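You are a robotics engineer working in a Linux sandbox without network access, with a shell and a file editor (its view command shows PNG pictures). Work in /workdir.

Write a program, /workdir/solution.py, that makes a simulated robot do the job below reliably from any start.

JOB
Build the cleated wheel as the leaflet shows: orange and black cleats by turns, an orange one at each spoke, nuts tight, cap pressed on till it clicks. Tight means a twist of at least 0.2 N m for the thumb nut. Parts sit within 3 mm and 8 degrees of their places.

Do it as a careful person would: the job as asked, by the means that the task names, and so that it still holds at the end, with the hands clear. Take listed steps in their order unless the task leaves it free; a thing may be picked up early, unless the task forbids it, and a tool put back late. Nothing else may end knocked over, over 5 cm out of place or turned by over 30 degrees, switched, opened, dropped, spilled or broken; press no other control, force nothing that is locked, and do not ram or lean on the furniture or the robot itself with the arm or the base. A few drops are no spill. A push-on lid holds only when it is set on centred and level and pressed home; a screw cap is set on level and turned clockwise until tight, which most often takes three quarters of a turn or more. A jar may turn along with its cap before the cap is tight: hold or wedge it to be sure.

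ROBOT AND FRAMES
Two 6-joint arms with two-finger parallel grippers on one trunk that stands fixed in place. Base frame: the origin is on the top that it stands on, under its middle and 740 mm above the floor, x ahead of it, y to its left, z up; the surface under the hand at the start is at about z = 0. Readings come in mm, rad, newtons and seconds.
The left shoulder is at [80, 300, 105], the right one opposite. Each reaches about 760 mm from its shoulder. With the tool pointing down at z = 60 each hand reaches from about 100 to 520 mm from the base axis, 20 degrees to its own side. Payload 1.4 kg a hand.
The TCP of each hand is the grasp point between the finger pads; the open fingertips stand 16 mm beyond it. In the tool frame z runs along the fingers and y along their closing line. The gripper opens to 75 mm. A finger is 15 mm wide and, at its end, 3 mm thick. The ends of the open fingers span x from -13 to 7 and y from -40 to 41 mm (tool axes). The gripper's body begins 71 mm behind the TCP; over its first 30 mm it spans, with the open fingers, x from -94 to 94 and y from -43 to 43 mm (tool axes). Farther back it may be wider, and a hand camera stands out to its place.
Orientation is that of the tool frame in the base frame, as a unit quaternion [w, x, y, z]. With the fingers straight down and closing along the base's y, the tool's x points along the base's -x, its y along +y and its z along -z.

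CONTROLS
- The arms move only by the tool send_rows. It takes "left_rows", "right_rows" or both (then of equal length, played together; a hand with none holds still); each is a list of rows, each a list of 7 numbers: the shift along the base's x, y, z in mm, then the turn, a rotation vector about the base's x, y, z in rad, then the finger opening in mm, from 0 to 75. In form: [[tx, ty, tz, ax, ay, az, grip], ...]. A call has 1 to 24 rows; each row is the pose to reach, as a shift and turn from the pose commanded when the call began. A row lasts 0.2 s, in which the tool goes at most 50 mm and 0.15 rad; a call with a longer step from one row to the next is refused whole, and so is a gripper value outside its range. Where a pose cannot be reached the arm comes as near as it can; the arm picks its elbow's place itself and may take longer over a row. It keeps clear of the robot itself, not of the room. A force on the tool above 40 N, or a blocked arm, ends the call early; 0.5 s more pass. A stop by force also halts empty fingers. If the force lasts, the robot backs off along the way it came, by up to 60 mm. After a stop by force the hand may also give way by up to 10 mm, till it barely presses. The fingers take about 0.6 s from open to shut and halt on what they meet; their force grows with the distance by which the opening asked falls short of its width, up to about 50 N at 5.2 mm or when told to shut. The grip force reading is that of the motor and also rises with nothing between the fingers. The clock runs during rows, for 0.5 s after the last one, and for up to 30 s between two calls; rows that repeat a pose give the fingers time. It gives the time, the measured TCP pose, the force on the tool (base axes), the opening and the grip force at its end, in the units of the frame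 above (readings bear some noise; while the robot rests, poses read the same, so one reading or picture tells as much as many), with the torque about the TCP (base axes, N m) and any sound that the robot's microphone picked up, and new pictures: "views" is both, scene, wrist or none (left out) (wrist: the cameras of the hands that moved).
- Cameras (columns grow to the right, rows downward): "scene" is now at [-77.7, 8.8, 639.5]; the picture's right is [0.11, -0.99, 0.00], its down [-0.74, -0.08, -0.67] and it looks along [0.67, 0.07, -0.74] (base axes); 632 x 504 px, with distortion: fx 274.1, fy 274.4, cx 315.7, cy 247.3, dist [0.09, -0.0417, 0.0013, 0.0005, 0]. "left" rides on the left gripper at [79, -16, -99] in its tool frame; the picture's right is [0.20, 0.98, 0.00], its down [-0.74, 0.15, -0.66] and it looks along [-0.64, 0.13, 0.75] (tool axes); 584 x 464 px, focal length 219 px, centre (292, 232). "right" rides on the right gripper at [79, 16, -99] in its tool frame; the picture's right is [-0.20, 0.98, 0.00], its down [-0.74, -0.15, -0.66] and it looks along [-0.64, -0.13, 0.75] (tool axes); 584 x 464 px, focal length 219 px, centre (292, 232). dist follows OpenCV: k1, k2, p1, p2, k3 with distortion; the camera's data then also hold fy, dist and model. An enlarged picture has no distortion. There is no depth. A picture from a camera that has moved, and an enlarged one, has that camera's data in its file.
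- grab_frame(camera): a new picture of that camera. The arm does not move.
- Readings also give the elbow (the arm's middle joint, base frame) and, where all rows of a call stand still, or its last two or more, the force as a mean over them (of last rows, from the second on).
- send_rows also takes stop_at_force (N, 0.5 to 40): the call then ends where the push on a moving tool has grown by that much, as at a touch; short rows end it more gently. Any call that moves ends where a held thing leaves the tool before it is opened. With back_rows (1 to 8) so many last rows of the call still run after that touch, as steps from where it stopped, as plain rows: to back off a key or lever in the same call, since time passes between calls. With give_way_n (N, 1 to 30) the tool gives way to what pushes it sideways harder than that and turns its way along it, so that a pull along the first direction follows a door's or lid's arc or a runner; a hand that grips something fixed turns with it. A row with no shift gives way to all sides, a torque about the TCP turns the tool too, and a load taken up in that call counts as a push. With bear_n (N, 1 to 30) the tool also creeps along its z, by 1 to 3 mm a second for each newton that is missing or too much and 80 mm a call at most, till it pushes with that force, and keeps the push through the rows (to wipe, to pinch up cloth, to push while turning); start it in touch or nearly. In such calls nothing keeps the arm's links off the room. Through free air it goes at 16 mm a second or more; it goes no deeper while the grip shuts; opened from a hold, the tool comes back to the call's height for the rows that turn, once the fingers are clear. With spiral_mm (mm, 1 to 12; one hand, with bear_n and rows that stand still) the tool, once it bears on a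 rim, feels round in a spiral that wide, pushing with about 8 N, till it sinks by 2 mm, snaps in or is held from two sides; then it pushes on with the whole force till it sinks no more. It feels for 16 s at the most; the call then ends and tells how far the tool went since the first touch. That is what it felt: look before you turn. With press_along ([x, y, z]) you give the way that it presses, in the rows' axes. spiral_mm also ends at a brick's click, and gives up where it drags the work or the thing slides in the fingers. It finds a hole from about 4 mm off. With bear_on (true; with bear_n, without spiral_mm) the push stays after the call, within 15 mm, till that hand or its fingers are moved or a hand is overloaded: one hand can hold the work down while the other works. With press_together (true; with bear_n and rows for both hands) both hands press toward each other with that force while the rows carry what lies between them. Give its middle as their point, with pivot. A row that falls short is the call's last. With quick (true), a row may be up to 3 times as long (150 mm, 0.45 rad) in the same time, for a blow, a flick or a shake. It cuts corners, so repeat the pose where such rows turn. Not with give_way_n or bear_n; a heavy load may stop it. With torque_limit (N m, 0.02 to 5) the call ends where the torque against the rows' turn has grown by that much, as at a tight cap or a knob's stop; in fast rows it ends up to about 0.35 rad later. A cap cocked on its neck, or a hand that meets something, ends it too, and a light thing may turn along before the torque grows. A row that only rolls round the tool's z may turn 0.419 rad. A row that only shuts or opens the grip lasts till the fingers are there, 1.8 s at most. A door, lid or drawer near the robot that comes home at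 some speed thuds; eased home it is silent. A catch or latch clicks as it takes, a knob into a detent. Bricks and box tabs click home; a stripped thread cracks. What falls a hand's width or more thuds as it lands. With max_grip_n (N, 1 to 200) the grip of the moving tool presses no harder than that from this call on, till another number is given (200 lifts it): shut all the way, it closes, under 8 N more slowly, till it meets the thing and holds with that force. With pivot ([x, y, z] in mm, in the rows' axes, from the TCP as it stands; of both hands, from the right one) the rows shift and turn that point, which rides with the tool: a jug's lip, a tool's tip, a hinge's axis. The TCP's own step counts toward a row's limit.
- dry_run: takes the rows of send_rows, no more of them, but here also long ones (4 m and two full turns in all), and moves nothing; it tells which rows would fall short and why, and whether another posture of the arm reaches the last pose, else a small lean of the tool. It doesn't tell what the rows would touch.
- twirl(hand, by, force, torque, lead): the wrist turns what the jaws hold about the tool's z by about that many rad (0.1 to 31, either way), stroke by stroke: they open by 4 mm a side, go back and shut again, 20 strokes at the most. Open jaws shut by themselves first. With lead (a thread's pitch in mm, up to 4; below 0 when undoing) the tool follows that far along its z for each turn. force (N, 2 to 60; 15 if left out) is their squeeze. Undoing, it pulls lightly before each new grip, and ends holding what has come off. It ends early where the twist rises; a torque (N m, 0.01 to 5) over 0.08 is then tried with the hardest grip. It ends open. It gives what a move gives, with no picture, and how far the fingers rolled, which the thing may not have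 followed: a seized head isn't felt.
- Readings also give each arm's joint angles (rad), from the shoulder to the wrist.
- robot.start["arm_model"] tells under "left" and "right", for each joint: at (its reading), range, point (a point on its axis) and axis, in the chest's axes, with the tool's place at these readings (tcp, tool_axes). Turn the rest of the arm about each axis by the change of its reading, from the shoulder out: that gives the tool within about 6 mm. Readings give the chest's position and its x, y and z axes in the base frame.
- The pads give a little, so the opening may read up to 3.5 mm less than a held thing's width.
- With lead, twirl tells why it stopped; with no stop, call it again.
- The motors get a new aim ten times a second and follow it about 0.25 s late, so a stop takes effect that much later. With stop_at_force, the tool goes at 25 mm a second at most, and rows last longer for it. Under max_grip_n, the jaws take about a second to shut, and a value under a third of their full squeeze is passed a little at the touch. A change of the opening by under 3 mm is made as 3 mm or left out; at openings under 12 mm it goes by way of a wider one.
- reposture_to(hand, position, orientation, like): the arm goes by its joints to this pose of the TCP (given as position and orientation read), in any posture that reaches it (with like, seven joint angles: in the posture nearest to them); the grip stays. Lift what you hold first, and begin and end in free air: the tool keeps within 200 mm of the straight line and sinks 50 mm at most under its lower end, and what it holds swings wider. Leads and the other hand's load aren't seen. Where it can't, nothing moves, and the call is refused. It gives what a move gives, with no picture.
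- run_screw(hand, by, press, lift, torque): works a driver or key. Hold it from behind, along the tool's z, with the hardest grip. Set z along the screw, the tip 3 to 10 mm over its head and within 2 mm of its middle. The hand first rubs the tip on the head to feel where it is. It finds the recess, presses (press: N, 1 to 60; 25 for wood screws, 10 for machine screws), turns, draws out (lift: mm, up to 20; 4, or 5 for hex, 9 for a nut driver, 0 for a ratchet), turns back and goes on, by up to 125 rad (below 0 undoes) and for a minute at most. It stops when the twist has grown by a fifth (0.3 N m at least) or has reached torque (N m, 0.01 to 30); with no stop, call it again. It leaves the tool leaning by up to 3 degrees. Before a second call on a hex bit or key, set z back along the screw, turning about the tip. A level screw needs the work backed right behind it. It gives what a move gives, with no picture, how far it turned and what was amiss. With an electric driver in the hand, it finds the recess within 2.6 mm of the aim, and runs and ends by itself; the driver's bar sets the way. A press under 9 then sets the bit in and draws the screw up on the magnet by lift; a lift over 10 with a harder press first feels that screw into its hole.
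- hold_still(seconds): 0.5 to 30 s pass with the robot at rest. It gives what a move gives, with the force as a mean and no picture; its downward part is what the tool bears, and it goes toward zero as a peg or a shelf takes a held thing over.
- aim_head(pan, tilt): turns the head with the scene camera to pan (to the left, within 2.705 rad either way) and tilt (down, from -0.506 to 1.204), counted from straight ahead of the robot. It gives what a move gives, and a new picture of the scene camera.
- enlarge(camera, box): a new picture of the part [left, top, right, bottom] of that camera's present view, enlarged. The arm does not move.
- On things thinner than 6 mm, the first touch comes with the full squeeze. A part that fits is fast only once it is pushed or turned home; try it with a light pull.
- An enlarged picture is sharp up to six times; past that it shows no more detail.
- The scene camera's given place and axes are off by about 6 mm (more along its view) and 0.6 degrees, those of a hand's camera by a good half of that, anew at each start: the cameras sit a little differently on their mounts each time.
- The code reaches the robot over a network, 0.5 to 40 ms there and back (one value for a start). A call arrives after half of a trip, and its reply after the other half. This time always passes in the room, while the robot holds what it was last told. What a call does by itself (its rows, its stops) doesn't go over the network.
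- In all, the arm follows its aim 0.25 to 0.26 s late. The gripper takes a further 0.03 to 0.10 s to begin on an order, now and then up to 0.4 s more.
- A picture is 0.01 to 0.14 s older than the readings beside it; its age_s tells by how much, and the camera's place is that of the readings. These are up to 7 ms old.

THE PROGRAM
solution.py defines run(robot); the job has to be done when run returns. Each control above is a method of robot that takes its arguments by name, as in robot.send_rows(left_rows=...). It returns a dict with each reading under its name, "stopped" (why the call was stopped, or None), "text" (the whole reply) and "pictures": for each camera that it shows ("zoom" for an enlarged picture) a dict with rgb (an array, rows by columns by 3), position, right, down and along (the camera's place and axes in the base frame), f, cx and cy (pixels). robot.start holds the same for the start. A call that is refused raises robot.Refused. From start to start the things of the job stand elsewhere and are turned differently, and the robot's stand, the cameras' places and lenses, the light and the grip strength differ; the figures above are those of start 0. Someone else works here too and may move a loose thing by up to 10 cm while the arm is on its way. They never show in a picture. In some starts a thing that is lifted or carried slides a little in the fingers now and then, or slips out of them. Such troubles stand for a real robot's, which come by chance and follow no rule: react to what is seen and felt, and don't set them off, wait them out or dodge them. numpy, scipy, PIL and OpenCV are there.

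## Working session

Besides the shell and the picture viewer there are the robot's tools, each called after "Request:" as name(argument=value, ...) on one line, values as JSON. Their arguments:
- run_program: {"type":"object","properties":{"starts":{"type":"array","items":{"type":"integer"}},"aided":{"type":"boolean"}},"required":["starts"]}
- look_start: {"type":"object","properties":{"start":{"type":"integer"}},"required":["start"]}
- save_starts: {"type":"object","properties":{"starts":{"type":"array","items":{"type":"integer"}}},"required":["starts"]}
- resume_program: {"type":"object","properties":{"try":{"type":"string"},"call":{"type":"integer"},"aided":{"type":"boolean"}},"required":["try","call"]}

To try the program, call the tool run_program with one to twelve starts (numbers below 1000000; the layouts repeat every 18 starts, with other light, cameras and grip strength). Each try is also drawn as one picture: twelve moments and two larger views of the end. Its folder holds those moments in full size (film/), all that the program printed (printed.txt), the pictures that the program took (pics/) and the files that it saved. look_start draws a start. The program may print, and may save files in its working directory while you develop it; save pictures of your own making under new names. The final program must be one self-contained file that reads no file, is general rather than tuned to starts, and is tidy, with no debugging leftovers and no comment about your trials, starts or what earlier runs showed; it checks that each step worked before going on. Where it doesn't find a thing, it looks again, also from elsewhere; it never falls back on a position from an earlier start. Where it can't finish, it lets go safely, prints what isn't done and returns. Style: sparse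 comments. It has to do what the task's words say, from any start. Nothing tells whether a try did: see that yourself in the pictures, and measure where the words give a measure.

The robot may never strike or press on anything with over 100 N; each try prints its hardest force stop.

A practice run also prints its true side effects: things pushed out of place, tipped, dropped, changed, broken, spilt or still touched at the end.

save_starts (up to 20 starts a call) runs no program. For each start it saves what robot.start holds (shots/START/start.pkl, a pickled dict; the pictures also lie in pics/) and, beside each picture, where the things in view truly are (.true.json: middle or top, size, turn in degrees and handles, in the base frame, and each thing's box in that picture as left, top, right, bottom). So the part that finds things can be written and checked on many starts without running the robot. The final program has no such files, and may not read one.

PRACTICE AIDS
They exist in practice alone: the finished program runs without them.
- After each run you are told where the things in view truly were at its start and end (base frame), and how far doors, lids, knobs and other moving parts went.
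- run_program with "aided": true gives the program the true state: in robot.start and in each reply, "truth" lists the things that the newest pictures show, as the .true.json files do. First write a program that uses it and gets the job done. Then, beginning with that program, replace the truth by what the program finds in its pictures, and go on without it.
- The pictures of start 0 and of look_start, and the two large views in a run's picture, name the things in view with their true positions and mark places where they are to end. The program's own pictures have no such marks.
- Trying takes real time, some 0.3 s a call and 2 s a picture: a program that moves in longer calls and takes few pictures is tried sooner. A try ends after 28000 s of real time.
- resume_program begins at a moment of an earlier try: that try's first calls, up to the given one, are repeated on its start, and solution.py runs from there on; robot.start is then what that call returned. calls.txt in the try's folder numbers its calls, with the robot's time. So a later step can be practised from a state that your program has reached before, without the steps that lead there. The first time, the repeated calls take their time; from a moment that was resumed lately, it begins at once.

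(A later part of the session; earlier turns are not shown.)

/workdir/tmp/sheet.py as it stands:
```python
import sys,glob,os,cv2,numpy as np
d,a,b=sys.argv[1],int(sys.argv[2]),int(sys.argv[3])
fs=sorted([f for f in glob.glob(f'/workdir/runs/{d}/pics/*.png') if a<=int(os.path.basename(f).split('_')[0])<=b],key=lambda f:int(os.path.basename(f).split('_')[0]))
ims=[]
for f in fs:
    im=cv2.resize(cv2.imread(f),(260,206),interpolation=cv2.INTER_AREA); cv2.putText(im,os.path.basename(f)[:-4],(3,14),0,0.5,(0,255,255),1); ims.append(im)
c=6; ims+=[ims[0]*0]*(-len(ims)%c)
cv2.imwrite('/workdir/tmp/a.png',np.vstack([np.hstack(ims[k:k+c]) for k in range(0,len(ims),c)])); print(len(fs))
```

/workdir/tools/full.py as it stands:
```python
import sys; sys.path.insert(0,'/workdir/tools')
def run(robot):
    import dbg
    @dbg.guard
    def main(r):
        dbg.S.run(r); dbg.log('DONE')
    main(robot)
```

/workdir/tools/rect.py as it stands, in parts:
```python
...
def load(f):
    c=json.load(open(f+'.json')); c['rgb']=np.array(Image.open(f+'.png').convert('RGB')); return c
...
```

View /workdir/tmp/a.png

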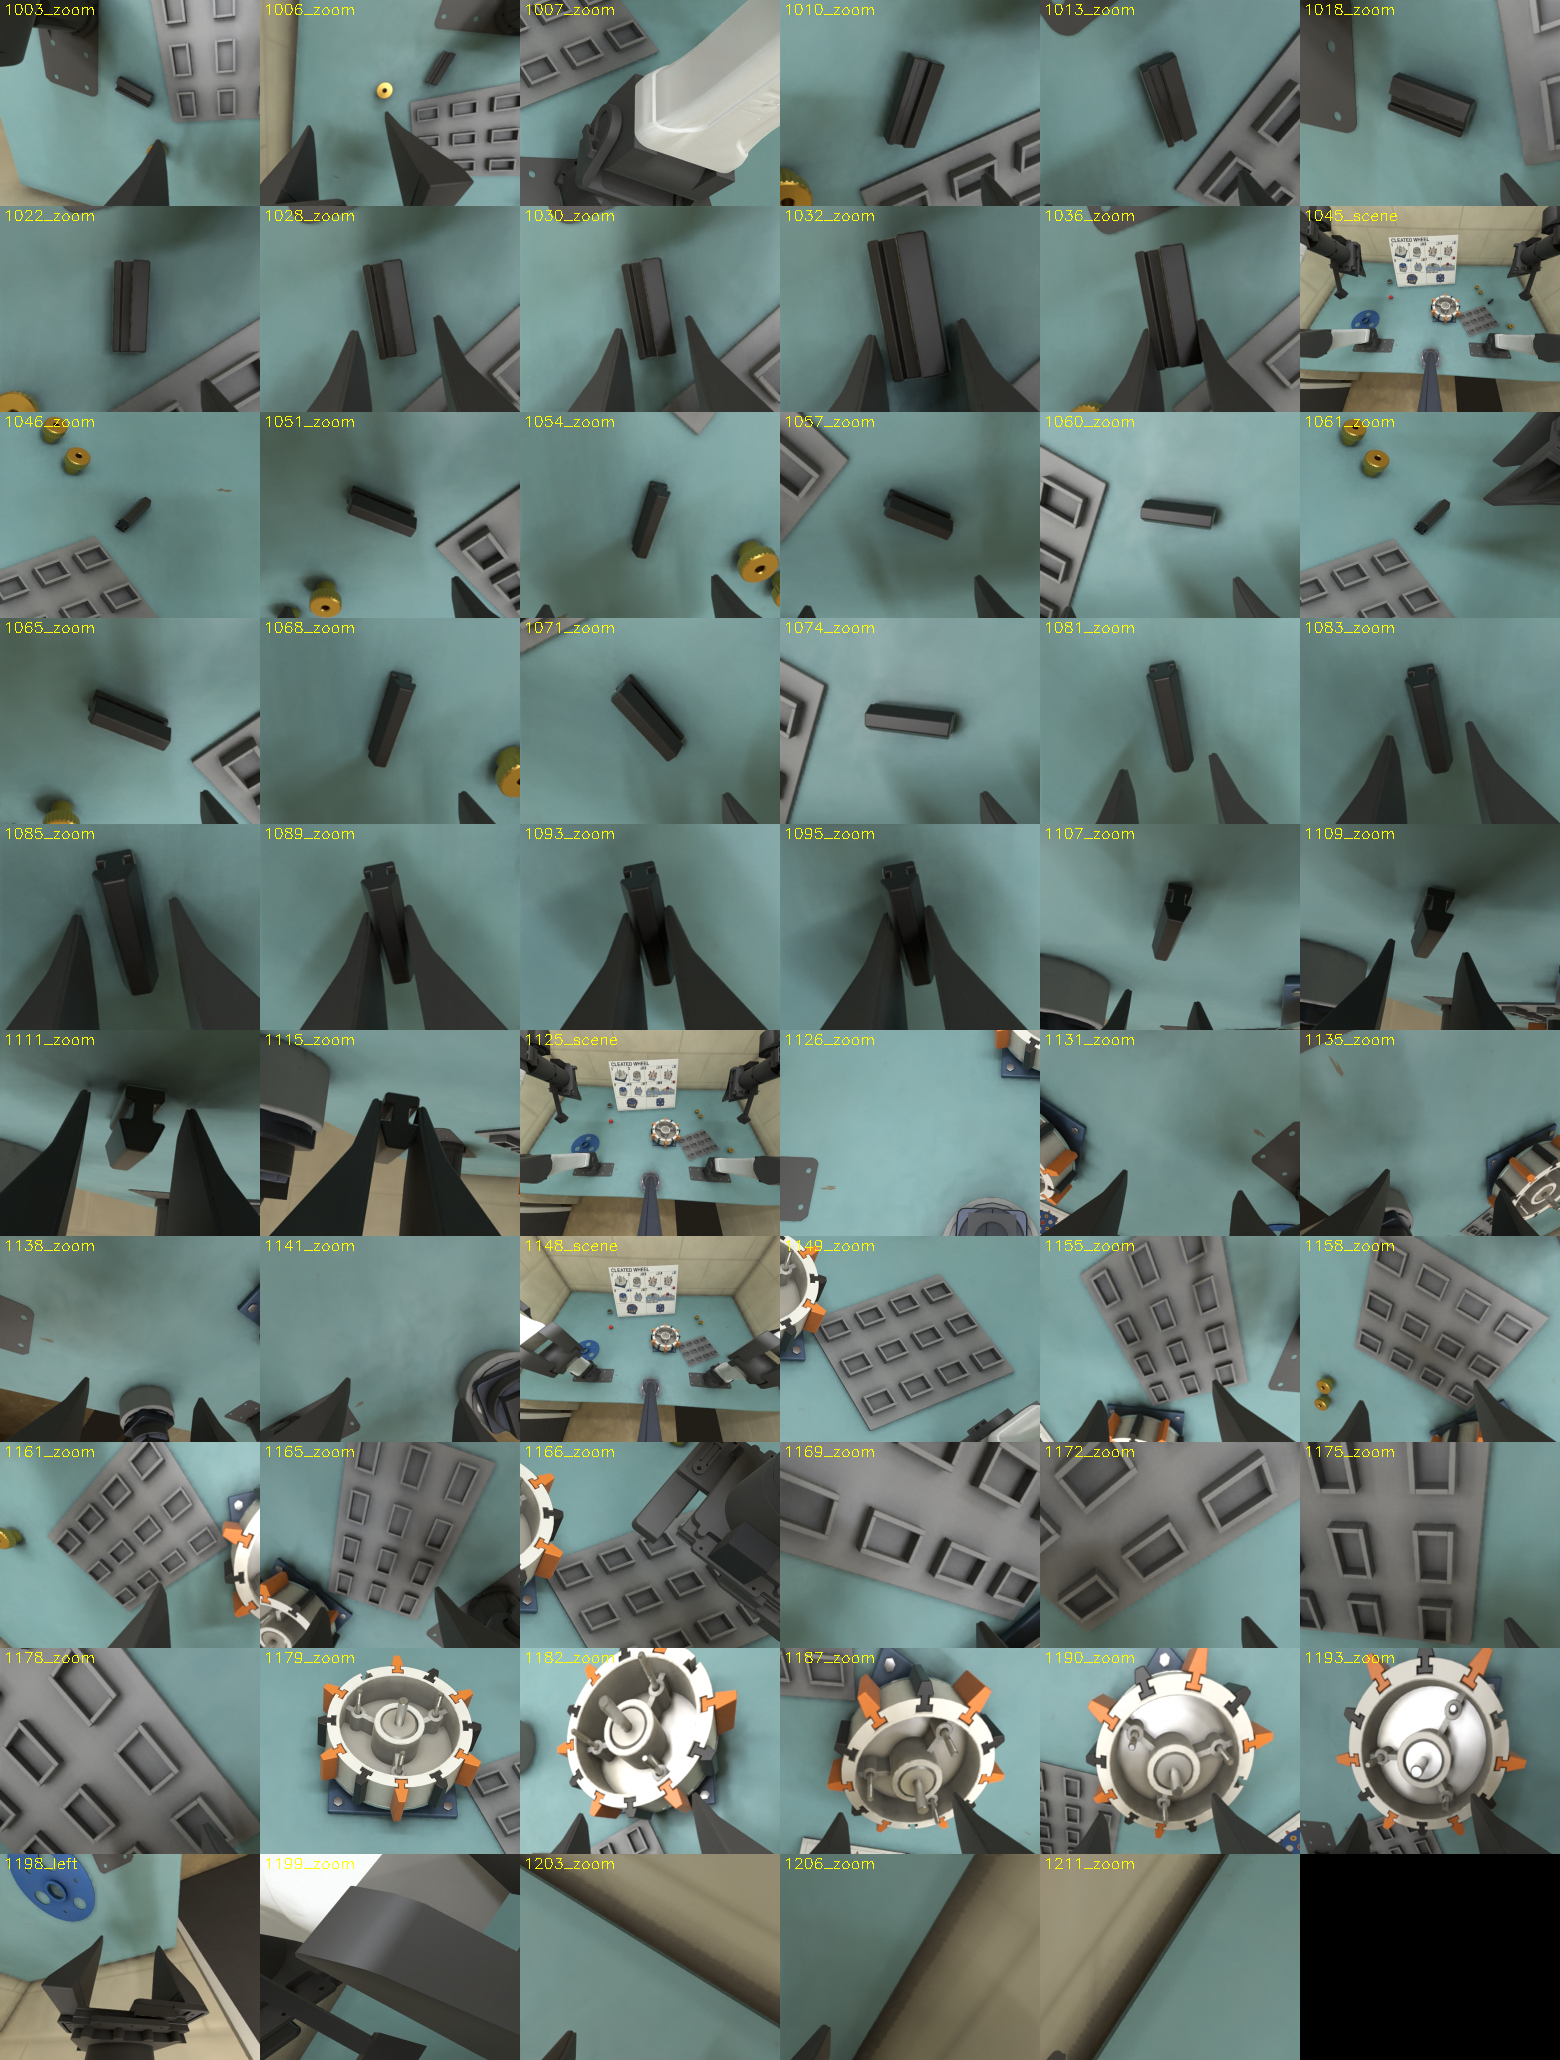

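```bash
cd /workdir && sed -n '1055,1072p' runs/089_start318/calls.txt | tr '\n' ';'; python3 - <<'E'
import json,numpy as np
for n in (1107,1111,1115,1126,1131,1135,1141):
    p=json.load(open(f'/workdir/runs/089_start318/pics/{n}_zoom.json'))
    P,r,d,a=[np.array(p[k]) for k in('position','right','down','along')]
    print(n,P.round(),a.round(2),p['f'],p['cx'],p['cy'],end=' ')
    w,h=(632,504) if n==1126 else (584,464)
    ray=a+r*(w/2-p['cx'])/p['f']+d*(h/2-p['cy'])/p['f']
    print((P+ray*(20-P[2])/ray[2]).round())
E
cat p/4_belief.py p/6_scene.py
```

```text
1055 976.5 s send_rows;1056 976.5 s enlarge;1057 977.9 s send_rows;1058 977.9 s enlarge;1059 979.4 s send_rows;1060 979.4 s dry_run;1061 981.1 s send_rows;1062 981.1 s enlarge;1063 983.5 s dry_run;1064 988.0 s send_rows;1065 988.7 s reposture_to;1066 989.8 s send_rows;1067 990.0 s dry_run;1068 993.3 s send_rows;1069 993.3 s dry_run;1070 994.9 s send_rows;1071 994.9 s grab_frame;1072 995.1 s enlarge;1107 [207. 225.  89.] [-0.38 -0.91 -0.14] 649.6 266.8 495.8 [157. 117.  20.]
1111 [206. 225.  38.] [-0.37 -0.92 -0.13] 999.8 296.6 325.5 [175. 154.  20.]
1115 [206. 226.  99.] [-0.37 -0.92 -0.13] 853.1 299.8 307.9 [  59. -113.   20.]
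1126 [-87.   3. 627.] [ 0.54  0.02 -0.84] 1326.1 504.9 -57.6 [124. 102.  20.]
1131 [-19.  98. 232.] [ 0.74  0.3  -0.6 ] 444.0 318.3 413.3 [121. 110.  20.]
1135 [ 88. 253. 232.] [ 0.07 -0.81 -0.58] 442.1 323.3 411.5 [133. 117.  20.]
1141 [129.  82. 279.] [-0.35  0.21 -0.91] 441.3 324.2 417.3 [136. 109.  20.]
# ---------------------------------------------------------------- what is believed

def covariance(sigma):
    """sigma holds a deviation for each axis, or independent deviations as rows."""
    rows = np.diag(sigma) if np.ndim(sigma) == 1 else sigma
    return rows.T @ rows


class Belief:
    """The state and covariance of the Kalman filter. Poses are functions of the state."""

    def __init__(self):
        self.x, self.P = np.zeros(0), np.zeros((0, 0))

    def add(self, sigma):
        block = slice(len(self.x), len(self.x) + len(sigma))
        self.x, self.P = np.pad(self.x, (0, len(sigma))), np.pad(self.P, (0, len(sigma)))
        self.blur(block, sigma)
        return block

    def blur(self, block, sigma):
        self.P[block, block] += covariance(sigma)

    def fade(self, block, keep, sigma):
        self.x[block] *= keep
        self.P[block] *= keep
        self.P[:, block] *= keep
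        self.blur(block, np.sqrt(1 - keep ** 2) * np.array(sigma))

    def slope(self, function):
        T = function(self.x + 1e-5 * np.eye(len(self.x) + 1, len(self.x), -1))
        return T[0], untwist(inv(T[0]) @ T[1:]).T / 1e-5

    def spread(self, function):
        T, J = self.slope(function)
        return T, J @ self.P @ J.T

    def update(self, function, measured, noise, extra=0):
        before = self.x
        for _ in range(3):
            T, J = self.slope(function)
            gain = solve(J @ self.P @ J.T + noise, J @ self.P).T
            self.x = before + gain @ (untwist(inv(T) @ measured) + extra + J @ (self.x - before))
        rest = np.eye(len(before)) - gain @ J
        self.P = rest @ self.P @ rest.T + gain @ noise @ gain.T


class Frame:
    """An uncertain pose, in the base frame or riding on a parent."""

    def __init__(self, belief, T, sigma, parent=None):
        self.belief, self.block = belief, belief.add(sigma)
        self.local, self.parent = T, parent

    def at(self, x=None):
        x = self.belief.x if x is None else x
        T = self.local @ twist(x[..., self.block])
        return self.parent.at(x) @ T if self.parent else T

    def seen_from(self, other):
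        return lambda x=None: inv(other.at(x)) @ self.at(x)

    def blur(self, sigma):
        self.belief.blur(self.block, sigma)

    def put(self, T, sigma, parent=None):
        self.local, self.parent = T, parent
        self.belief.fade(self.block, 0, sigma)

    def attach(self, parent, sigma, symmetry=np.eye(4)):
        belief = self.belief
        self.local, J = belief.slope(lambda x: self.seen_from(parent)(x) @ symmetry)
        self.parent = parent
        belief.x[self.block] = 0
        belief.P[self.block] = J @ belief.P
        belief.P[:, self.block] = belief.P @ J.T
        self.blur(sigma)


class Part(Frame):
    def __init__(self, belief, shape):
        super().__init__(belief, np.eye(4), np.zeros(6))
        self.shape, self.seat, self.tries = shape, None, 0
        self.found = self.lost = self.done = False

    def lose(self):
        self.put(self.at(), np.zeros(6))
        self.found, self.lost, self.seat = False, True, None

    def in_own_axes(self, sigma):
        return np.diag(sigma) @ np.kron(np.eye(2), self.at()[:3, :3])

    def lay(self, T, sigma):
        """Like put, with the deviations in the base's axes."""
        self.put(T, np.zeros(6))
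        self.blur(self.in_own_axes(sigma))

    def middle(self):
        return apply(self.at(), self.shape.middle)[0]


class Eye(Frame):
    def __init__(self, robot, belief, name, sigma, arm=None):
        self.robot, self.name = robot, name
        self.first = View(robot.start['pictures'][name])
        super().__init__(belief, inv(arm.aim) @ self.first.given if arm else self.first.given, sigma, arm)

    def whole(self):
        return View(self.robot.grab_frame(camera=self.name)['pictures'][self.name], self.first.gain)

    def zoom(self, point, radius):
        full = self.first
        P = apply(inv(self.at()), point)
        uv = cv2.projectPoints(P, np.zeros(3), np.zeros(3), full.lens, full.distortion)[0].ravel()
        half = full.size / 2 * np.clip(2 * radius * full.f * norm(P) / P[0, 2] ** 2 / full.size[1], 1 / 6, 1)
        uv = np.clip(uv, half, full.size - half)
        reply = self.robot.enlarge(camera=self.name, box=[int(v) for v in np.round([*(uv - half), *(uv + half)])])
        return View(reply['pictures']['zoom'], full.gain)
# ---------------------------------------------------------------- finding and measuring

SHAPES = [LEAFLET, STAND, DRUM, RACK, PLATE, BEARING, CAP] + [NUT] * 3 + [ORANGE] * 6 + [BLACK] * 6
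SPOTTED = [5, 5, 0.4, 0.002, 0.002, 0.08]
ANYWHERE = [100, 100, 0, 0, 0, 0]
SEEN = 0.36
PICTURE_NOISE = np.diag(np.square([0.1] * 3 + [0.001] * 3))


def placed(shapes):
    return [(at @ T, size) for shape, at in shapes for T, size in shape.solids]


def lookalikes(shape):
    if shape is BEARING:
        return [BEARING, BLACK, RACK, STAND, DRUM, LEAFLET, POST, FOOT]
    return [shape, LEAFLET] + [POST, FOOT] * (shape is BLACK)


def depth_doubt(shape, T, point=0):
    """A small part looks a little larger or smaller with the light, and so a point of it nearer or farther."""
    return covariance(np.r_[(inv(T)[:3, 3] - point) * (0.002 if shape.big else 0.04), 0, 0, 0][None])


class Scene:
    """The arms, the cameras and everything on the table."""

    def __init__(self, robot):
        self.belief, self.troubles = Belief(), (Trouble, robot.Refused, ValueError)
        self.arms = [Arm(robot, self.belief, name) for name in ('left', 'right')]
        self.head = Eye(robot, self.belief, 'scene', [5, 5, 10] + [0.01] * 3)
        self.parts = [Part(self.belief, shape) for shape in SHAPES]
        self.leaflet, self.stand, self.drum, self.rack, self.plate, self.bearing, self.cap = self.parts[:7]
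        self.nuts, self.cleats = self.parts[7:10], self.parts[10:]
        for cleat, (x, y) in zip(self.cleats, POCKETS):
            cleat.put(shift((x - cleat.shape.middle[0], y, 4)), [1.5, 0.7, 0.3, 0.003, 0.003, 0.02], self.rack)
        for arm in self.arms:
            self.measure_fingers(arm, arm.eye.first)
        self.table, self.table_half = self.find_table(self.head.first)

    def find_table(self, view):
        seen = overhead(view, self.head.at(), view.mask('table'), 0) > 0.5
        seen = cv2.morphologyEx(seen.astype('u1'), cv2.MORPH_OPEN, np.ones((5, 5), 'u1')) > 0
        centre, size, angle = cv2.minAreaRect(GRID[seen][:, :2].astype('f4'))
        return shift((*centre, 0)) @ turn(Z, np.radians(angle)), np.array(size) / 2

    def measure_fingers(self, arm, view):
        edges = np.vstack([np.c_[apply(T, FINGER.edges[:, :3]), FINGER.edges[:, 3:6] @ T[:3, :3].T, FINGER.edges[:, 6]]
                           for T in arm.fingers()])
        tool = lambda x: inv(arm.eye.at(x)) @ arm.at(x)
        T, S = self.belief.spread(tool)
        fits = [view.fit(edges, T, x, inv(S), (5, 4, 3, 2, 1, 0.5)) for x in [np.zeros(6), *self.guesses(view, edges, T, S)]]
        x, info, _ = max(fits, key=lambda fit: fit[2].mean())
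        self.absorb(tool, T, x, info, inv(S), depth_doubt(FINGER, T))

    def absorb(self, function, T, x, info, prior, doubt):
        noise = inv(info + 1e-3 * prior)
        self.belief.update(function, T @ twist(x), noise + PICTURE_NOISE + doubt, noise @ prior @ x)

    def in_sight(self, view, eye, P, skip=None):
        """Which of the points are in the picture with nothing in front of them."""
        camera = eye.at()
        seen = view.shows(apply(inv(camera), P))
        blockers = [(part.shape, part.at()) for part in self.parts if part.found and part is not skip]
        for arm in self.arms:
            blockers += [(FINGER, arm.at() @ T) for T in arm.fingers()]
            centres, radii = arm.balls(arm.joints(), arm.reading('opening'))
            big = (radii > 13) & (norm(centres - camera[:3, 3], axis=1) > 80)
            ray, centres = P - camera[:3, 3], centres[big] - camera[:3, 3]
            share = np.clip(ray @ centres.T / (ray * ray).sum(1)[:, None], 0, 1)
            seen &= (norm(share[..., None] * ray[:, None] - centres, axis=2) > radii[big]).all(1)
        for shape, T in blockers:
            seen[seen] = ~shape.hides(apply(inv(T), P[seen]), (inv(T) @ camera)[:3, 3])
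        return seen

    @staticmethod
    def guesses(view, edges, T, S, count=3):
        """Searches the poses T @ twist(x) that the covariance S allows, from coarse to fine."""
        P = apply(T @ twist(1e-5 * np.eye(7, 6, -1)), edges[:, :3])
        uv = view.pixel(P)
        J = ((uv[1:] - uv[0]) * normals(P[0], edges[:, 3:6] @ T[:3, :3].T)).sum(2) / 1e-5
        M = J @ J.T / len(edges)
        sway = np.sqrt(abs(np.linalg.eigvals(M @ S)))
        blur = next((b for b in (2, 4, 8) if np.prod(np.maximum(1, 2.5 * sway / b)) < 800), 16)
        n = int(np.clip(3 * np.prod(np.maximum(1, 2.5 * sway / blur)), 200, 5000))
        x = RANDOM.multivariate_normal(np.zeros(6), S, n) * RANDOM.uniform(0.3, 1.1, (n, 1))
        while True:
            score = view.rate(edges, T @ twist(x), blur) - 0.004 * (x @ inv(S) * x).sum(1)
            best = []
            for _ in range(count):
                best.append(x[score.argmax()])
                score[((x - best[-1]) @ M * (x - best[-1])).sum(1) < 2 * blur ** 2] = -np.inf
            if blur <= 4:
                return best
            x = np.repeat(best, 150, 0) + RANDOM.multivariate_normal(np.zeros(6), inv(inv(S) + 3 * M / blur ** 2), 150 * count)
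            blur //= 2

    def match(self, view, eye, part, loose=np.zeros(6)):
        """Fits a part near its believed pose. Gives the share of its edges that are seen, and the fit."""
        shape, held = part.shape, part.parent in self.arms
        T, S = self.belief.spread(part.seen_from(eye))
        edges = shape.samples(inv(T)[:3, 3])
        edges = edges[~shape.hides(edges[:, :3], inv(T)[:3, 3])]
        shown = self.in_sight(view, eye, apply(part.at(), edges[:, :3]), part)
        if shown.sum() < max(20, 0.12 * len(edges)):
            return 0.0, None
        doubt = depth_doubt(shape, T, 0 if held else edges[shown, :3].mean(0))
        S = 3 * S + covariance(loose) + 4 * PICTURE_NOISE + doubt / 2
        edges, prior = edges[shown], inv(S)
        pixel = T[2, 3] / view.f
        fits = [view.fit(edges, T, x, prior, (4 * pixel, 2.5 * pixel)) for x in self.guesses(view, edges, T, S)]
        x = max(fits, key=lambda fit: fit[2].mean() - 0.004 * fit[0] @ prior @ fit[0])[0]
        finest = max(pixel, 0.45 * (not held and (part.lost or shape.turns > 3)))
        x, info, support = view.fit(edges, T, x, prior, np.maximum((1.5 * finest, finest, finest), (0.4, 0.3, 0.25)))
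        P = apply(part.at() @ twist(x), shape.body)
        P = P[self.in_sight(view, eye, P, part)]
        u, v = np.round(view.pixel(apply(inv(eye.at()), P))).astype(int).T
        colour, coloured = shape.colours[0][0], 1
        if len(P) > 5 and not shape.big:
            coloured = (view.mask(colour) | (view.likeness(colour, T[2, 3]) > 0.3))[v, u].mean()
        self.coloured = coloured
        return support.mean() * min(1, coloured / (0.3 if shape is BEARING else 0.6)), (T, x, info, prior, doubt)

    def measure(self, view, eye, part, loose=None, guessed=np.zeros(6)):
        """Updates the belief from a part in a picture and gives its support, or zero where it is not seen.

        loose is how far it may have been moved unnoticed, guessed how little its pose owes to other pictures.
        """
        support, fit = self.match(view, eye, part)
        if loose is not None:
            moved_support, moved_fit = self.match(view, eye, part, loose)
            if moved_support > max(support + 0.05, SEEN):
                part.blur(2 * loose)
                support, fit = moved_support, moved_fit
        if support <= SEEN:
            return 0.0
        part.blur(guessed)
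        self.absorb(part.seen_from(eye), *fit)
        return support

    def frame(self, eye, part, margin=8):
        _, S = self.belief.spread(part.seen_from(eye))
        radius = norm(part.shape.corners - part.shape.middle, axis=1).max()
        return eye.zoom(part.middle(), 0.9 * radius + margin + 2 * np.sqrt(S.diagonal()[:3].max()))

    def look(self, eye, part, loose=None):
        return self.measure(self.frame(eye, part, 8 if loose is None else 8 + 2 * abs(loose).max()), eye, part, loose)

    def body(self):
        return [(POST, np.eye(4))] + [(FOOT, shift(arm.base)) for arm in self.arms]

    def known(self, skip=None):
        return self.body() + [(part.shape, part.at()) for part in self.parts
                              if part.found and part is not skip and part.parent not in self.arms]

    def open_view(self, view, eye, blank, on_table=True):
        """The pixels that show neither the robot nor the found parts of the shapes to blank."""
        to_camera, camera = inv(eye.at()), inv(self.table) @ eye.at()
        rays = view.rays() @ camera[:3, :3].T
        hits = camera[:2, 3] + rays[..., :2] * (camera[2, 3] - 20) / np.maximum(-rays[..., 2:], 1e-3)
        near = (norm(hits - camera[:2, 3], axis=2) < 350) | (eye is self.head)
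        mask = (near & (abs(hits) < self.table_half - 25).all(2) | (not on_table)).astype('u1')
        parts = sorted((part for part in self.parts if part.found), key=lambda part: part.middle()[2])
        for shape, T in [(part.shape, part.at()) for part in parts] + self.body():
            for rim in shape.rims:
                P = apply(to_camera @ T, rim)
                if P[:, 2].min() > 10 and shape in (*blank, POST, FOOT, PLATE):
                    hull, value = cv2.convexHull(np.round(view.pixel(P)).astype('i4')), int(shape not in (*blank, POST, FOOT))
                    cv2.polylines(cv2.fillConvexPoly(mask, hull, value), [hull], True, value, int(5 * view.f / P[0, 2]) + 1)
        vivid = (mask > 0) & np.any([view.mask(colour) for colour in ('brass', 'red', 'orange', 'blue')], 0)
        for arm in self.arms:
            centres, radii = arm.balls(arm.joints(), arm.reading('opening'))
            for P, r in zip(apply(to_camera, np.vstack([centres, arm.base])), [*radii, SHOULDER_RADIUS]):
                if P[2] > r + 20:
                    cv2.circle(mask, view.pixel(P).astype(int).tolist(), int(view.f * (r + 7) * norm(P) / P[2] ** 2), 0, -1)
        return (mask > 0) | vivid

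    def find(self, part, eye, view):
        """Looks for a part that stands on the table by its colours and confirms it by its edges."""
        shape, part.found = part.shape, False
        open_view = self.open_view(view, eye, SHAPES, shape is not LEAFLET)
        for T in spots(view, eye.at(), shape.colours, angles(72)[:72 // shape.turns], open_view, 2):
            sigma = np.multiply(SPOTTED, [2, 2, 1, 1, 1, shape.big])
            part.put(T, sigma)
            if shape is not LEAFLET:
                close = self.frame(eye, part, 15)
                poses = T @ turn(Z, {STAND: angles(4), DRUM: angles(24)[:8]}.get(shape, [0]))
                self.choose(part, poses, sigma, [(close, eye)])
                if not self.measure(close, eye, part, guessed=ANYWHERE) or self.taken(part):
                    continue
            for found in [part] + [cleat for cleat in self.cleats if cleat.parent is part]:
                found.found = True
            return True
        return False

    def choose(self, part, poses, sigma, views):
        """Puts the part at that one of the poses near which it fits the views best, and gives that support."""
        supports = []
        for T in poses:
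            part.lay(T, sigma)
            supports.append(sum(self.match(view, eye, part)[0] for view, eye in views))
        part.lay(poses[np.argmax(supports)], sigma)
        return max(supports)

    def taken(self, part):
        """Whether a part was mistaken for another one that is known to be there."""
        for other in self.parts:
            if other.found and not other.shape.big and norm(other.middle() - part.middle()) < 60:
                doubt = self.belief.spread(other.seen_from(part))[1].diagonal()[:3].sum() ** 0.5
                if norm(other.middle() - part.middle()) < 12 + 3 * doubt:
                    return True
        return False
```

View /workdir/runs/089_start318/pics/1125_scene.png

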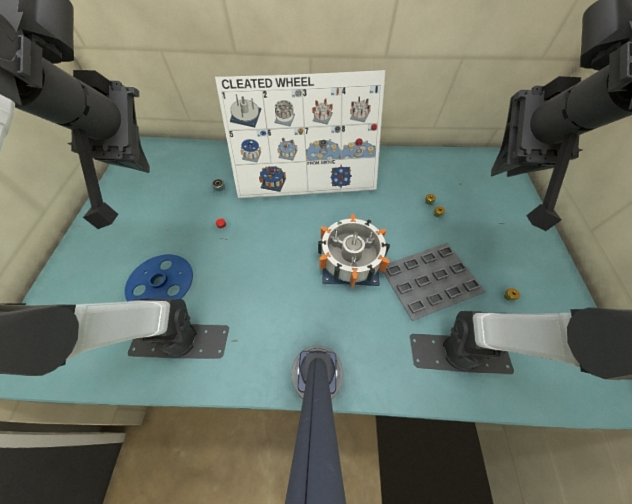

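```bash
cd /workdir && for r in 089_start314 089_start329 089_start315; do echo $r; n=$(wc -l < runs/$r/calls.txt); echo $n; tail -n 170 runs/$r/calls.txt | awk '{print $4}' | uniq -c | awk '{printf "%s*%s ",$2,$1}' | sed 's/send_rows/S/g; s/dry_run/D/g; s/enlarge/E/g'; echo; ls runs/$r/pics/*.png | xargs -n1 basename | sort -n | tail -1; done; grep -n -A28 "^BEARING\|def bearing" p/2_shapes.py | head -90
```

```text
089_start314
1244
S*1 D*1 S*1 D*1 S*1 D*1 S*1 D*1 S*1 D*1 S*6 E*3 D*4 S*2 E*1 S*14 D*1 S*1 D*1 S*1 D*1 S*1 D*1 S*1 D*1 S*1 D*1 S*1 D*1 S*1 D*1 S*5 E*3 D*4 S*2 E*1 S*12 D*1 S*1 D*1 S*1 D*1 S*1 D*1 S*1 D*1 S*1 D*1 S*1 D*1 S*1 D*1 S*1 D*1 S*1 D*1 S*5 E*3 D*1 S*2 D*4 S*1 E*1 S*1 E*1 S*1 E*1 S*1 D*1 S*1 E*1 D*1 S*1 E*3 S*1 E*2 S*1 E*3 S*7 D*1 S*1 D*1 S*1 D*1 S*1 D*1 S*1 D*1 S*1 D*1 S*2 E*3 S*2 E*3 D*1 S*1 D*1 S*1 
1299_zoom.png
089_start329
1157
S*4 E*3 D*1 S*1 D*5 S*1 D*1 S*1 E*1 S*1 E*1 S*1 E*1 S*1 D*1 S*1 E*1 D*1 S*1 E*3 S*1 E*2 S*1 E*3 S*3 E*2 S*10 D*1 S*1 D*1 S*1 D*1 S*1 D*1 S*1 D*1 S*1 D*1 S*1 D*1 S*1 D*1 S*1 D*1 S*3 E*2 S*2 E*3 D*1 S*1 D*4 S*2 E*1 S*12 D*1 S*1 D*1 S*1 D*1 S*1 D*1 S*1 D*1 S*1 D*1 S*1 D*1 S*1 D*1 S*1 D*1 S*5 E*3 D*4 S*2 E*1 S*1 E*1 S*1 E*1 S*1 D*1 S*1 E*1 D*1 S*1 E*3 S*1 E*2 S*1 E*3 S*5 E*3 S*2 E*3 D*1 S*1 D*1 S*1 
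1210_zoom.png
089_start315
1285
S*12 E*3 D*4 S*1 E*1 S*1 E*1 S*1 E*1 S*7 D*1 S*1 E*1 D*1 S*1 E*2 S*1 E*2 S*1 E*2 S*11 D*1 S*1 D*1 S*1 D*1 S*1 D*1 S*1 D*1 S*1 D*1 S*1 D*1 S*1 D*1 S*1 D*1 S*3 E*2 S*2 E*3 D*4 S*1 E*1 S*14 D*1 S*1 D*1 S*1 D*1 S*1 D*1 S*1 D*1 S*1 D*1 S*1 D*1 S*1 D*1 S*1 D*1 S*1 D*1 S*5 E*3 D*4 S*1 E*1 S*1 E*1 S*1 E*1 S*1 D*1 S*1 E*1 D*1 S*1 E*2 S*1 E*2 S*1 E*2 S*7 E*2 S*2 E*3 D*1 S*1 
1344_zoom.png
353:BEARING = round_shape('bearing', [(14, 0, 13), (18, 12.5, 22)],
354-                      [(18, 21, 0), (13.4, 22, -1), (8, 22, 1), (5.3, 21, -1), (18, 12.5, 0), (14, 0.5, 0), (6, 0, 0)],
355-                      [('drab', 22, np.vstack([circle(7), circle(11), circle(14)])), ('table', 16, circle(36))],
356-                      (18, 36), (4, 28), 2)
357-CAP = round_shape('cap', [(12.82, 0, 16)], [(10.05, 16, 0), (12.82, 12.3, 0), (12.82, 0.5, 0), (6, 0, 0)],
358-                  [('red', 15, circle(7)), ('not red', 15, circle(30))], (9.5, 26), (5, 26))
359:BEARING.pressed_at((0, 0, 22), 24)
360-CAP.pressed_at((0, 0, 16), 8)
```

View /workdir/runs/089_start314/film.png

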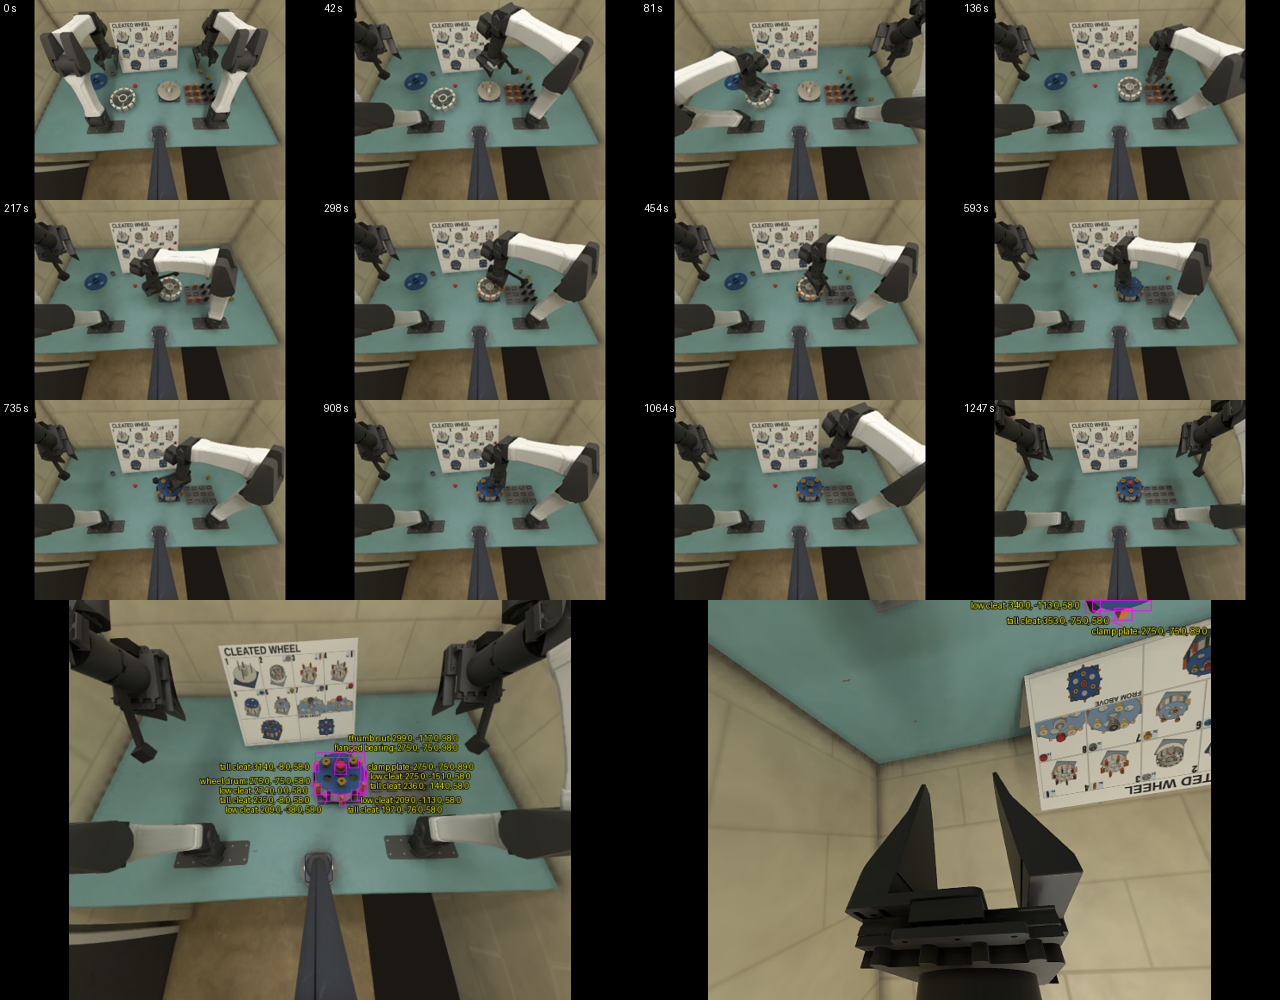

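```bash
cd /workdir && python3 tmp/sheet.py 089_start314 1050 1300; ls -d runs/08[0-8]* | tr '\n' ' '; for r in runs/087_*; do echo $r $(grep -h -A0 "SEATED" $r/log.txt | tail -6 | awk '{gsub(/[\[\]]/," "); printf "%s:%s ", $1, $5}'); done
```

```text
42
runs/080_start138 runs/081_start242 runs/082_start124 runs/083_start242 runs/084_start124 runs/085_start242 runs/086_start124 runs/087_start300 runs/087_start301 runs/087_start302 runs/087_start303 runs/087_start304 runs/087_start305 runs/087_start306 runs/087_start307 runs/087_start308 runs/087_start309 runs/087_start310 runs/087_start311 runs/088_start305 runs/087_start300 --: 1156:1.1 --: 1204:0.43 --: 1248:0.04
runs/087_start301 --: 1157:-0.13 --: 1182:0.17 --: 1227:0.23
runs/087_start302 --: 1089:4.14 --: 1131:-0.1 --: 1184:0.1
runs/087_start303 --: 1369:0.5 --: 1399:-0.27 --: 1468:0.26
runs/087_start304 --: 1014:3.32 --: 1060:0.47 --: 1103:0.55
runs/087_start305 --: 1086:-0.05 --: 1110:-0.15 --: 1168:0.34
runs/087_start306 --: 1149:1.86 --: 1195:0.33 --: 1242:0.07
runs/087_start307 --: 1042:6.44 --: 1087:0.55 --: 1131:0.09
runs/087_start308 --: 1014:7.44 --: 1059:0.03 --: 1116:-0.08
runs/087_start309 --: 1021:1.27 --: 1066:0.25 --: 1109:0.12
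runs/087_start310 --: 1104:0.27 --: 1136:-0.58 --: 1202:0.06
runs/087_start311 --: 1263:0.25 --: 1294:0.35 --: 1336:-0.1
```

View /workdir/tmp/a.png

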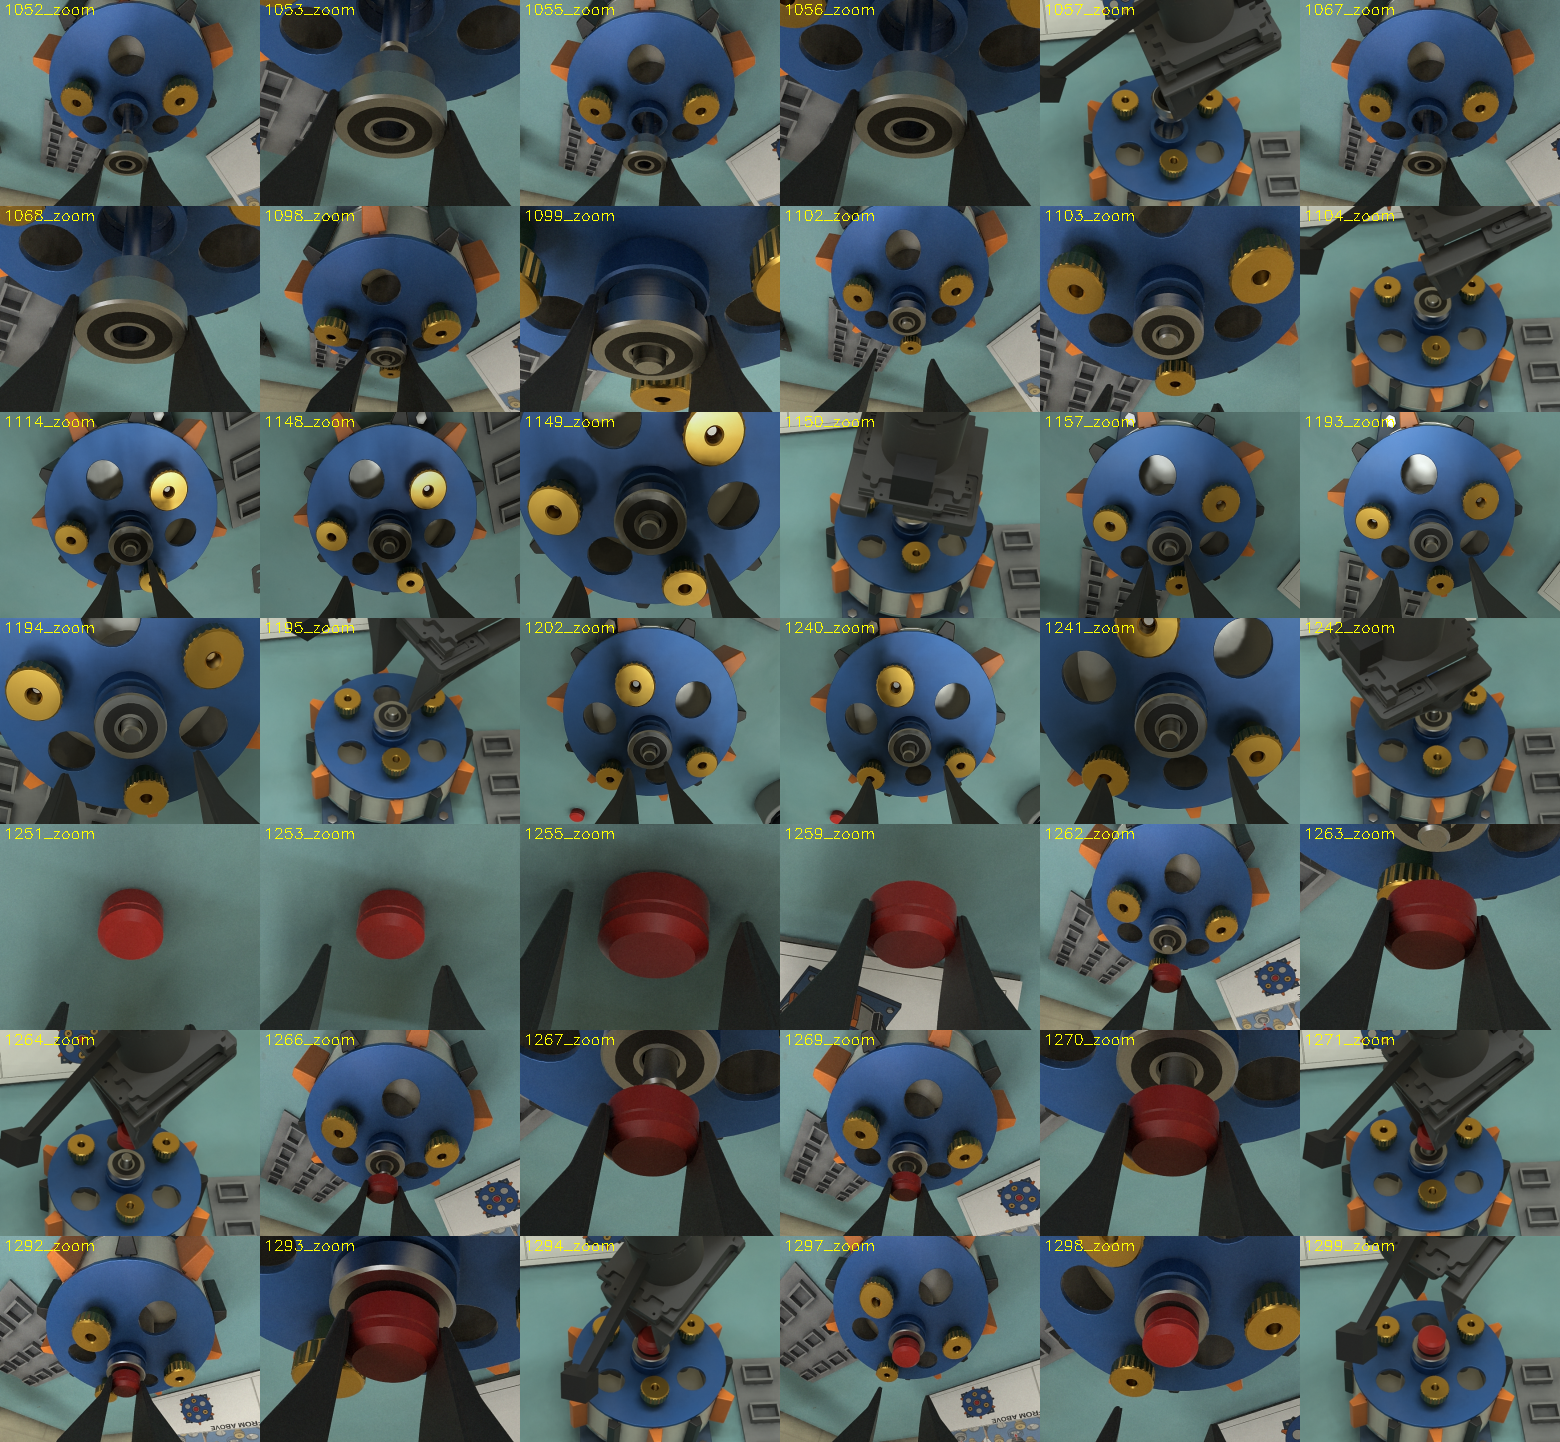

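```bash
cd /workdir && cp tools/full.py solution.py && cat tools/load.py
```

```text
import glob,sys,types,os
def load(upto='9'):
    m=types.ModuleType('sol'); sys.modules['sol']=m
    for f in sorted(glob.glob('/workdir/p/[0-9]*.py')):
        if os.path.basename(f)[0]<=upto: exec(compile(open(f).read(),f,'exec'),m.__dict__)
    return m
```

Request:
run_program(starts=[314,329])

```text
start 314: the program ran to its end; ended at 1274 s after 1251 calls; force stops 0; side effects: none; picture: runs/090_start314/film.png
truly, at the start (base frame, mm): wheel drum middle [223.0, 218.0, 23.0], turned -88.0 degrees; tall cleat middle [205.0, -206.0, 27.0], turned -89.0 degrees; low cleat middle [206.0, -306.0, 27.0], turned -89.0 degrees; tall cleat middle [205.0, -256.0, 27.0], turned -89.0 degrees; low cleat middle [206.0, -356.0, 27.0], turned -89.0 degrees; tall cleat middle [255.0, -206.0, 27.0], turned -89.0 degrees; low cleat middle [256.0, -306.0, 27.0], turned -89.0 degrees; tall cleat middle [255.0, -256.0, 27.0], turned -89.0 degrees; low cleat middle [256.0, -356.0, 27.0], turned -89.0 degrees; tall cleat middle [305.0, -205.0, 27.0], turned -89.0 degrees; low cleat middle [306.0, -305.0, 27.0], turned -89.0 degrees; tall cleat middle [305.0, -255.0, 27.0], turned -89.0 degrees; low cleat middle [306.0, -355.0, 27.0], turned -89.0 degrees; clamp plate middle [389.0, 438.0, 8.0], turned -83.0 degrees; flanged bearing middle [448.0, 328.0, 11.0], turned -118.0 degrees; thumb nut middle [385.0, -366.0, 13.0], turned -56.0 degrees
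truly, at the end (base frame, mm): wheel drum middle [275.0, -75.0, 58.0], turned 150.0 degrees; tall cleat middle [236.0, -143.0, 58.0], turned -120.0 degrees; low cleat middle [209.0, -38.0, 58.0], turned 150.0 degrees; tall cleat middle [196.0, -76.0, 58.0], turned -180.0 degrees; low cleat middle [274.0, 0.0, 58.0], turned 89.0 degrees; tall cleat middle [353.0, -75.0, 58.0], turned 1.0 degrees; low cleat middle [210.0, -113.0, 58.0], turned -150.0 degrees; tall cleat middle [313.0, -7.0, 58.0], turned 60.0 degrees; low cleat middle [340.0, -38.0, 58.0], turned 29.0 degrees; tall cleat middle [314.0, -143.0, 58.0], turned -61.0 degrees; low cleat middle [275.0, -150.0, 58.0], turned -90.0 degrees; tall cleat middle [235.0, -7.0, 58.0], turned 120.0 degrees; low cleat middle [340.0, -112.0, 58.0], turned -30.0 degrees; clamp plate middle [275.0, -75.0, 89.0], turned 150.0 degrees; flanged bearing middle [275.0, -75.0, 96.0], turned 175.0 degrees; thumb nut middle [299.0, -117.0, 98.0], turned -13.0 degrees
The wheel is built.

start 329: the program ran to its end; ended at 1115 s after 1176 calls; force stops 0; side effects: none; picture: runs/090_start329/film.png
truly, at the start (base frame, mm): wheel drum middle [120.0, -107.0, 23.0], turned -15.0 degrees; tall cleat middle [413.0, -284.0, 27.0], turned -62.0 degrees; low cleat middle [460.0, -372.0, 27.0], turned -62.0 degrees; tall cleat middle [436.0, -328.0, 27.0], turned -62.0 degrees; low cleat middle [484.0, -416.0, 27.0], turned -62.0 degrees; tall cleat middle [457.0, -260.0, 27.0], turned -62.0 degrees; low cleat middle [504.0, -348.0, 27.0], turned -62.0 degrees; tall cleat middle [480.0, -304.0, 27.0], turned -62.0 degrees; low cleat middle [528.0, -392.0, 27.0], turned -62.0 degrees; tall cleat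 middle [501.0, -237.0, 27.0], turned -62.0 degrees; low cleat middle [548.0, -325.0, 27.0], turned -62.0 degrees; tall cleat middle [524.0, -281.0, 27.0], turned -62.0 degrees; low cleat middle [572.0, -369.0, 27.0], turned -62.0 degrees; clamp plate middle [-72.0, 185.0, 8.0], turned -53.0 degrees; flanged bearing middle [45.0, 103.0, 11.0], turned -65.0 degrees; thumb nut middle [546.0, -497.0, 13.0], turned -46.0 degrees
truly, at the end (base frame, mm): wheel drum middle [318.0, -213.0, 58.0], turned -45.0 degrees; tall cleat middle [338.0, -288.0, 58.0], turned -75.0 degrees; low cleat middle [265.0, -160.0, 58.0], turned 136.0 degrees; tall cleat middle [297.0, -137.0, 58.0], turned 108.0 degrees; low cleat middle [371.0, -266.0, 58.0], turned -43.0 degrees; tall cleat middle [394.0, -233.0, 58.0], turned -15.0 degrees; low cleat middle [391.0, -194.0, 58.0], turned 12.0 degrees; tall cleat middle [373.0, -157.0, 58.0], turned 45.0 degrees; low cleat middle [337.0, -140.0, 58.0], turned 75.0 degrees; tall cleat middle [242.0, -192.0, 58.0], turned 165.0 degrees; low cleat middle [245.0, -232.0, 58.0], turned -165.0 degrees; tall cleat middle [263.0, -268.0, 58.0], turned -135.0 degrees; low cleat middle [298.0, -286.0, 58.0], turned -105.0 degrees; clamp plate middle [318.0, -212.0, 89.0], turned 75.0 degrees; flanged bearing middle [318.0, -212.0, 96.0], turned -147.0 degrees; thumb nut middle [284.0, -246.0, 98.0], turned -34.0 degrees
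The wheel is built.
```

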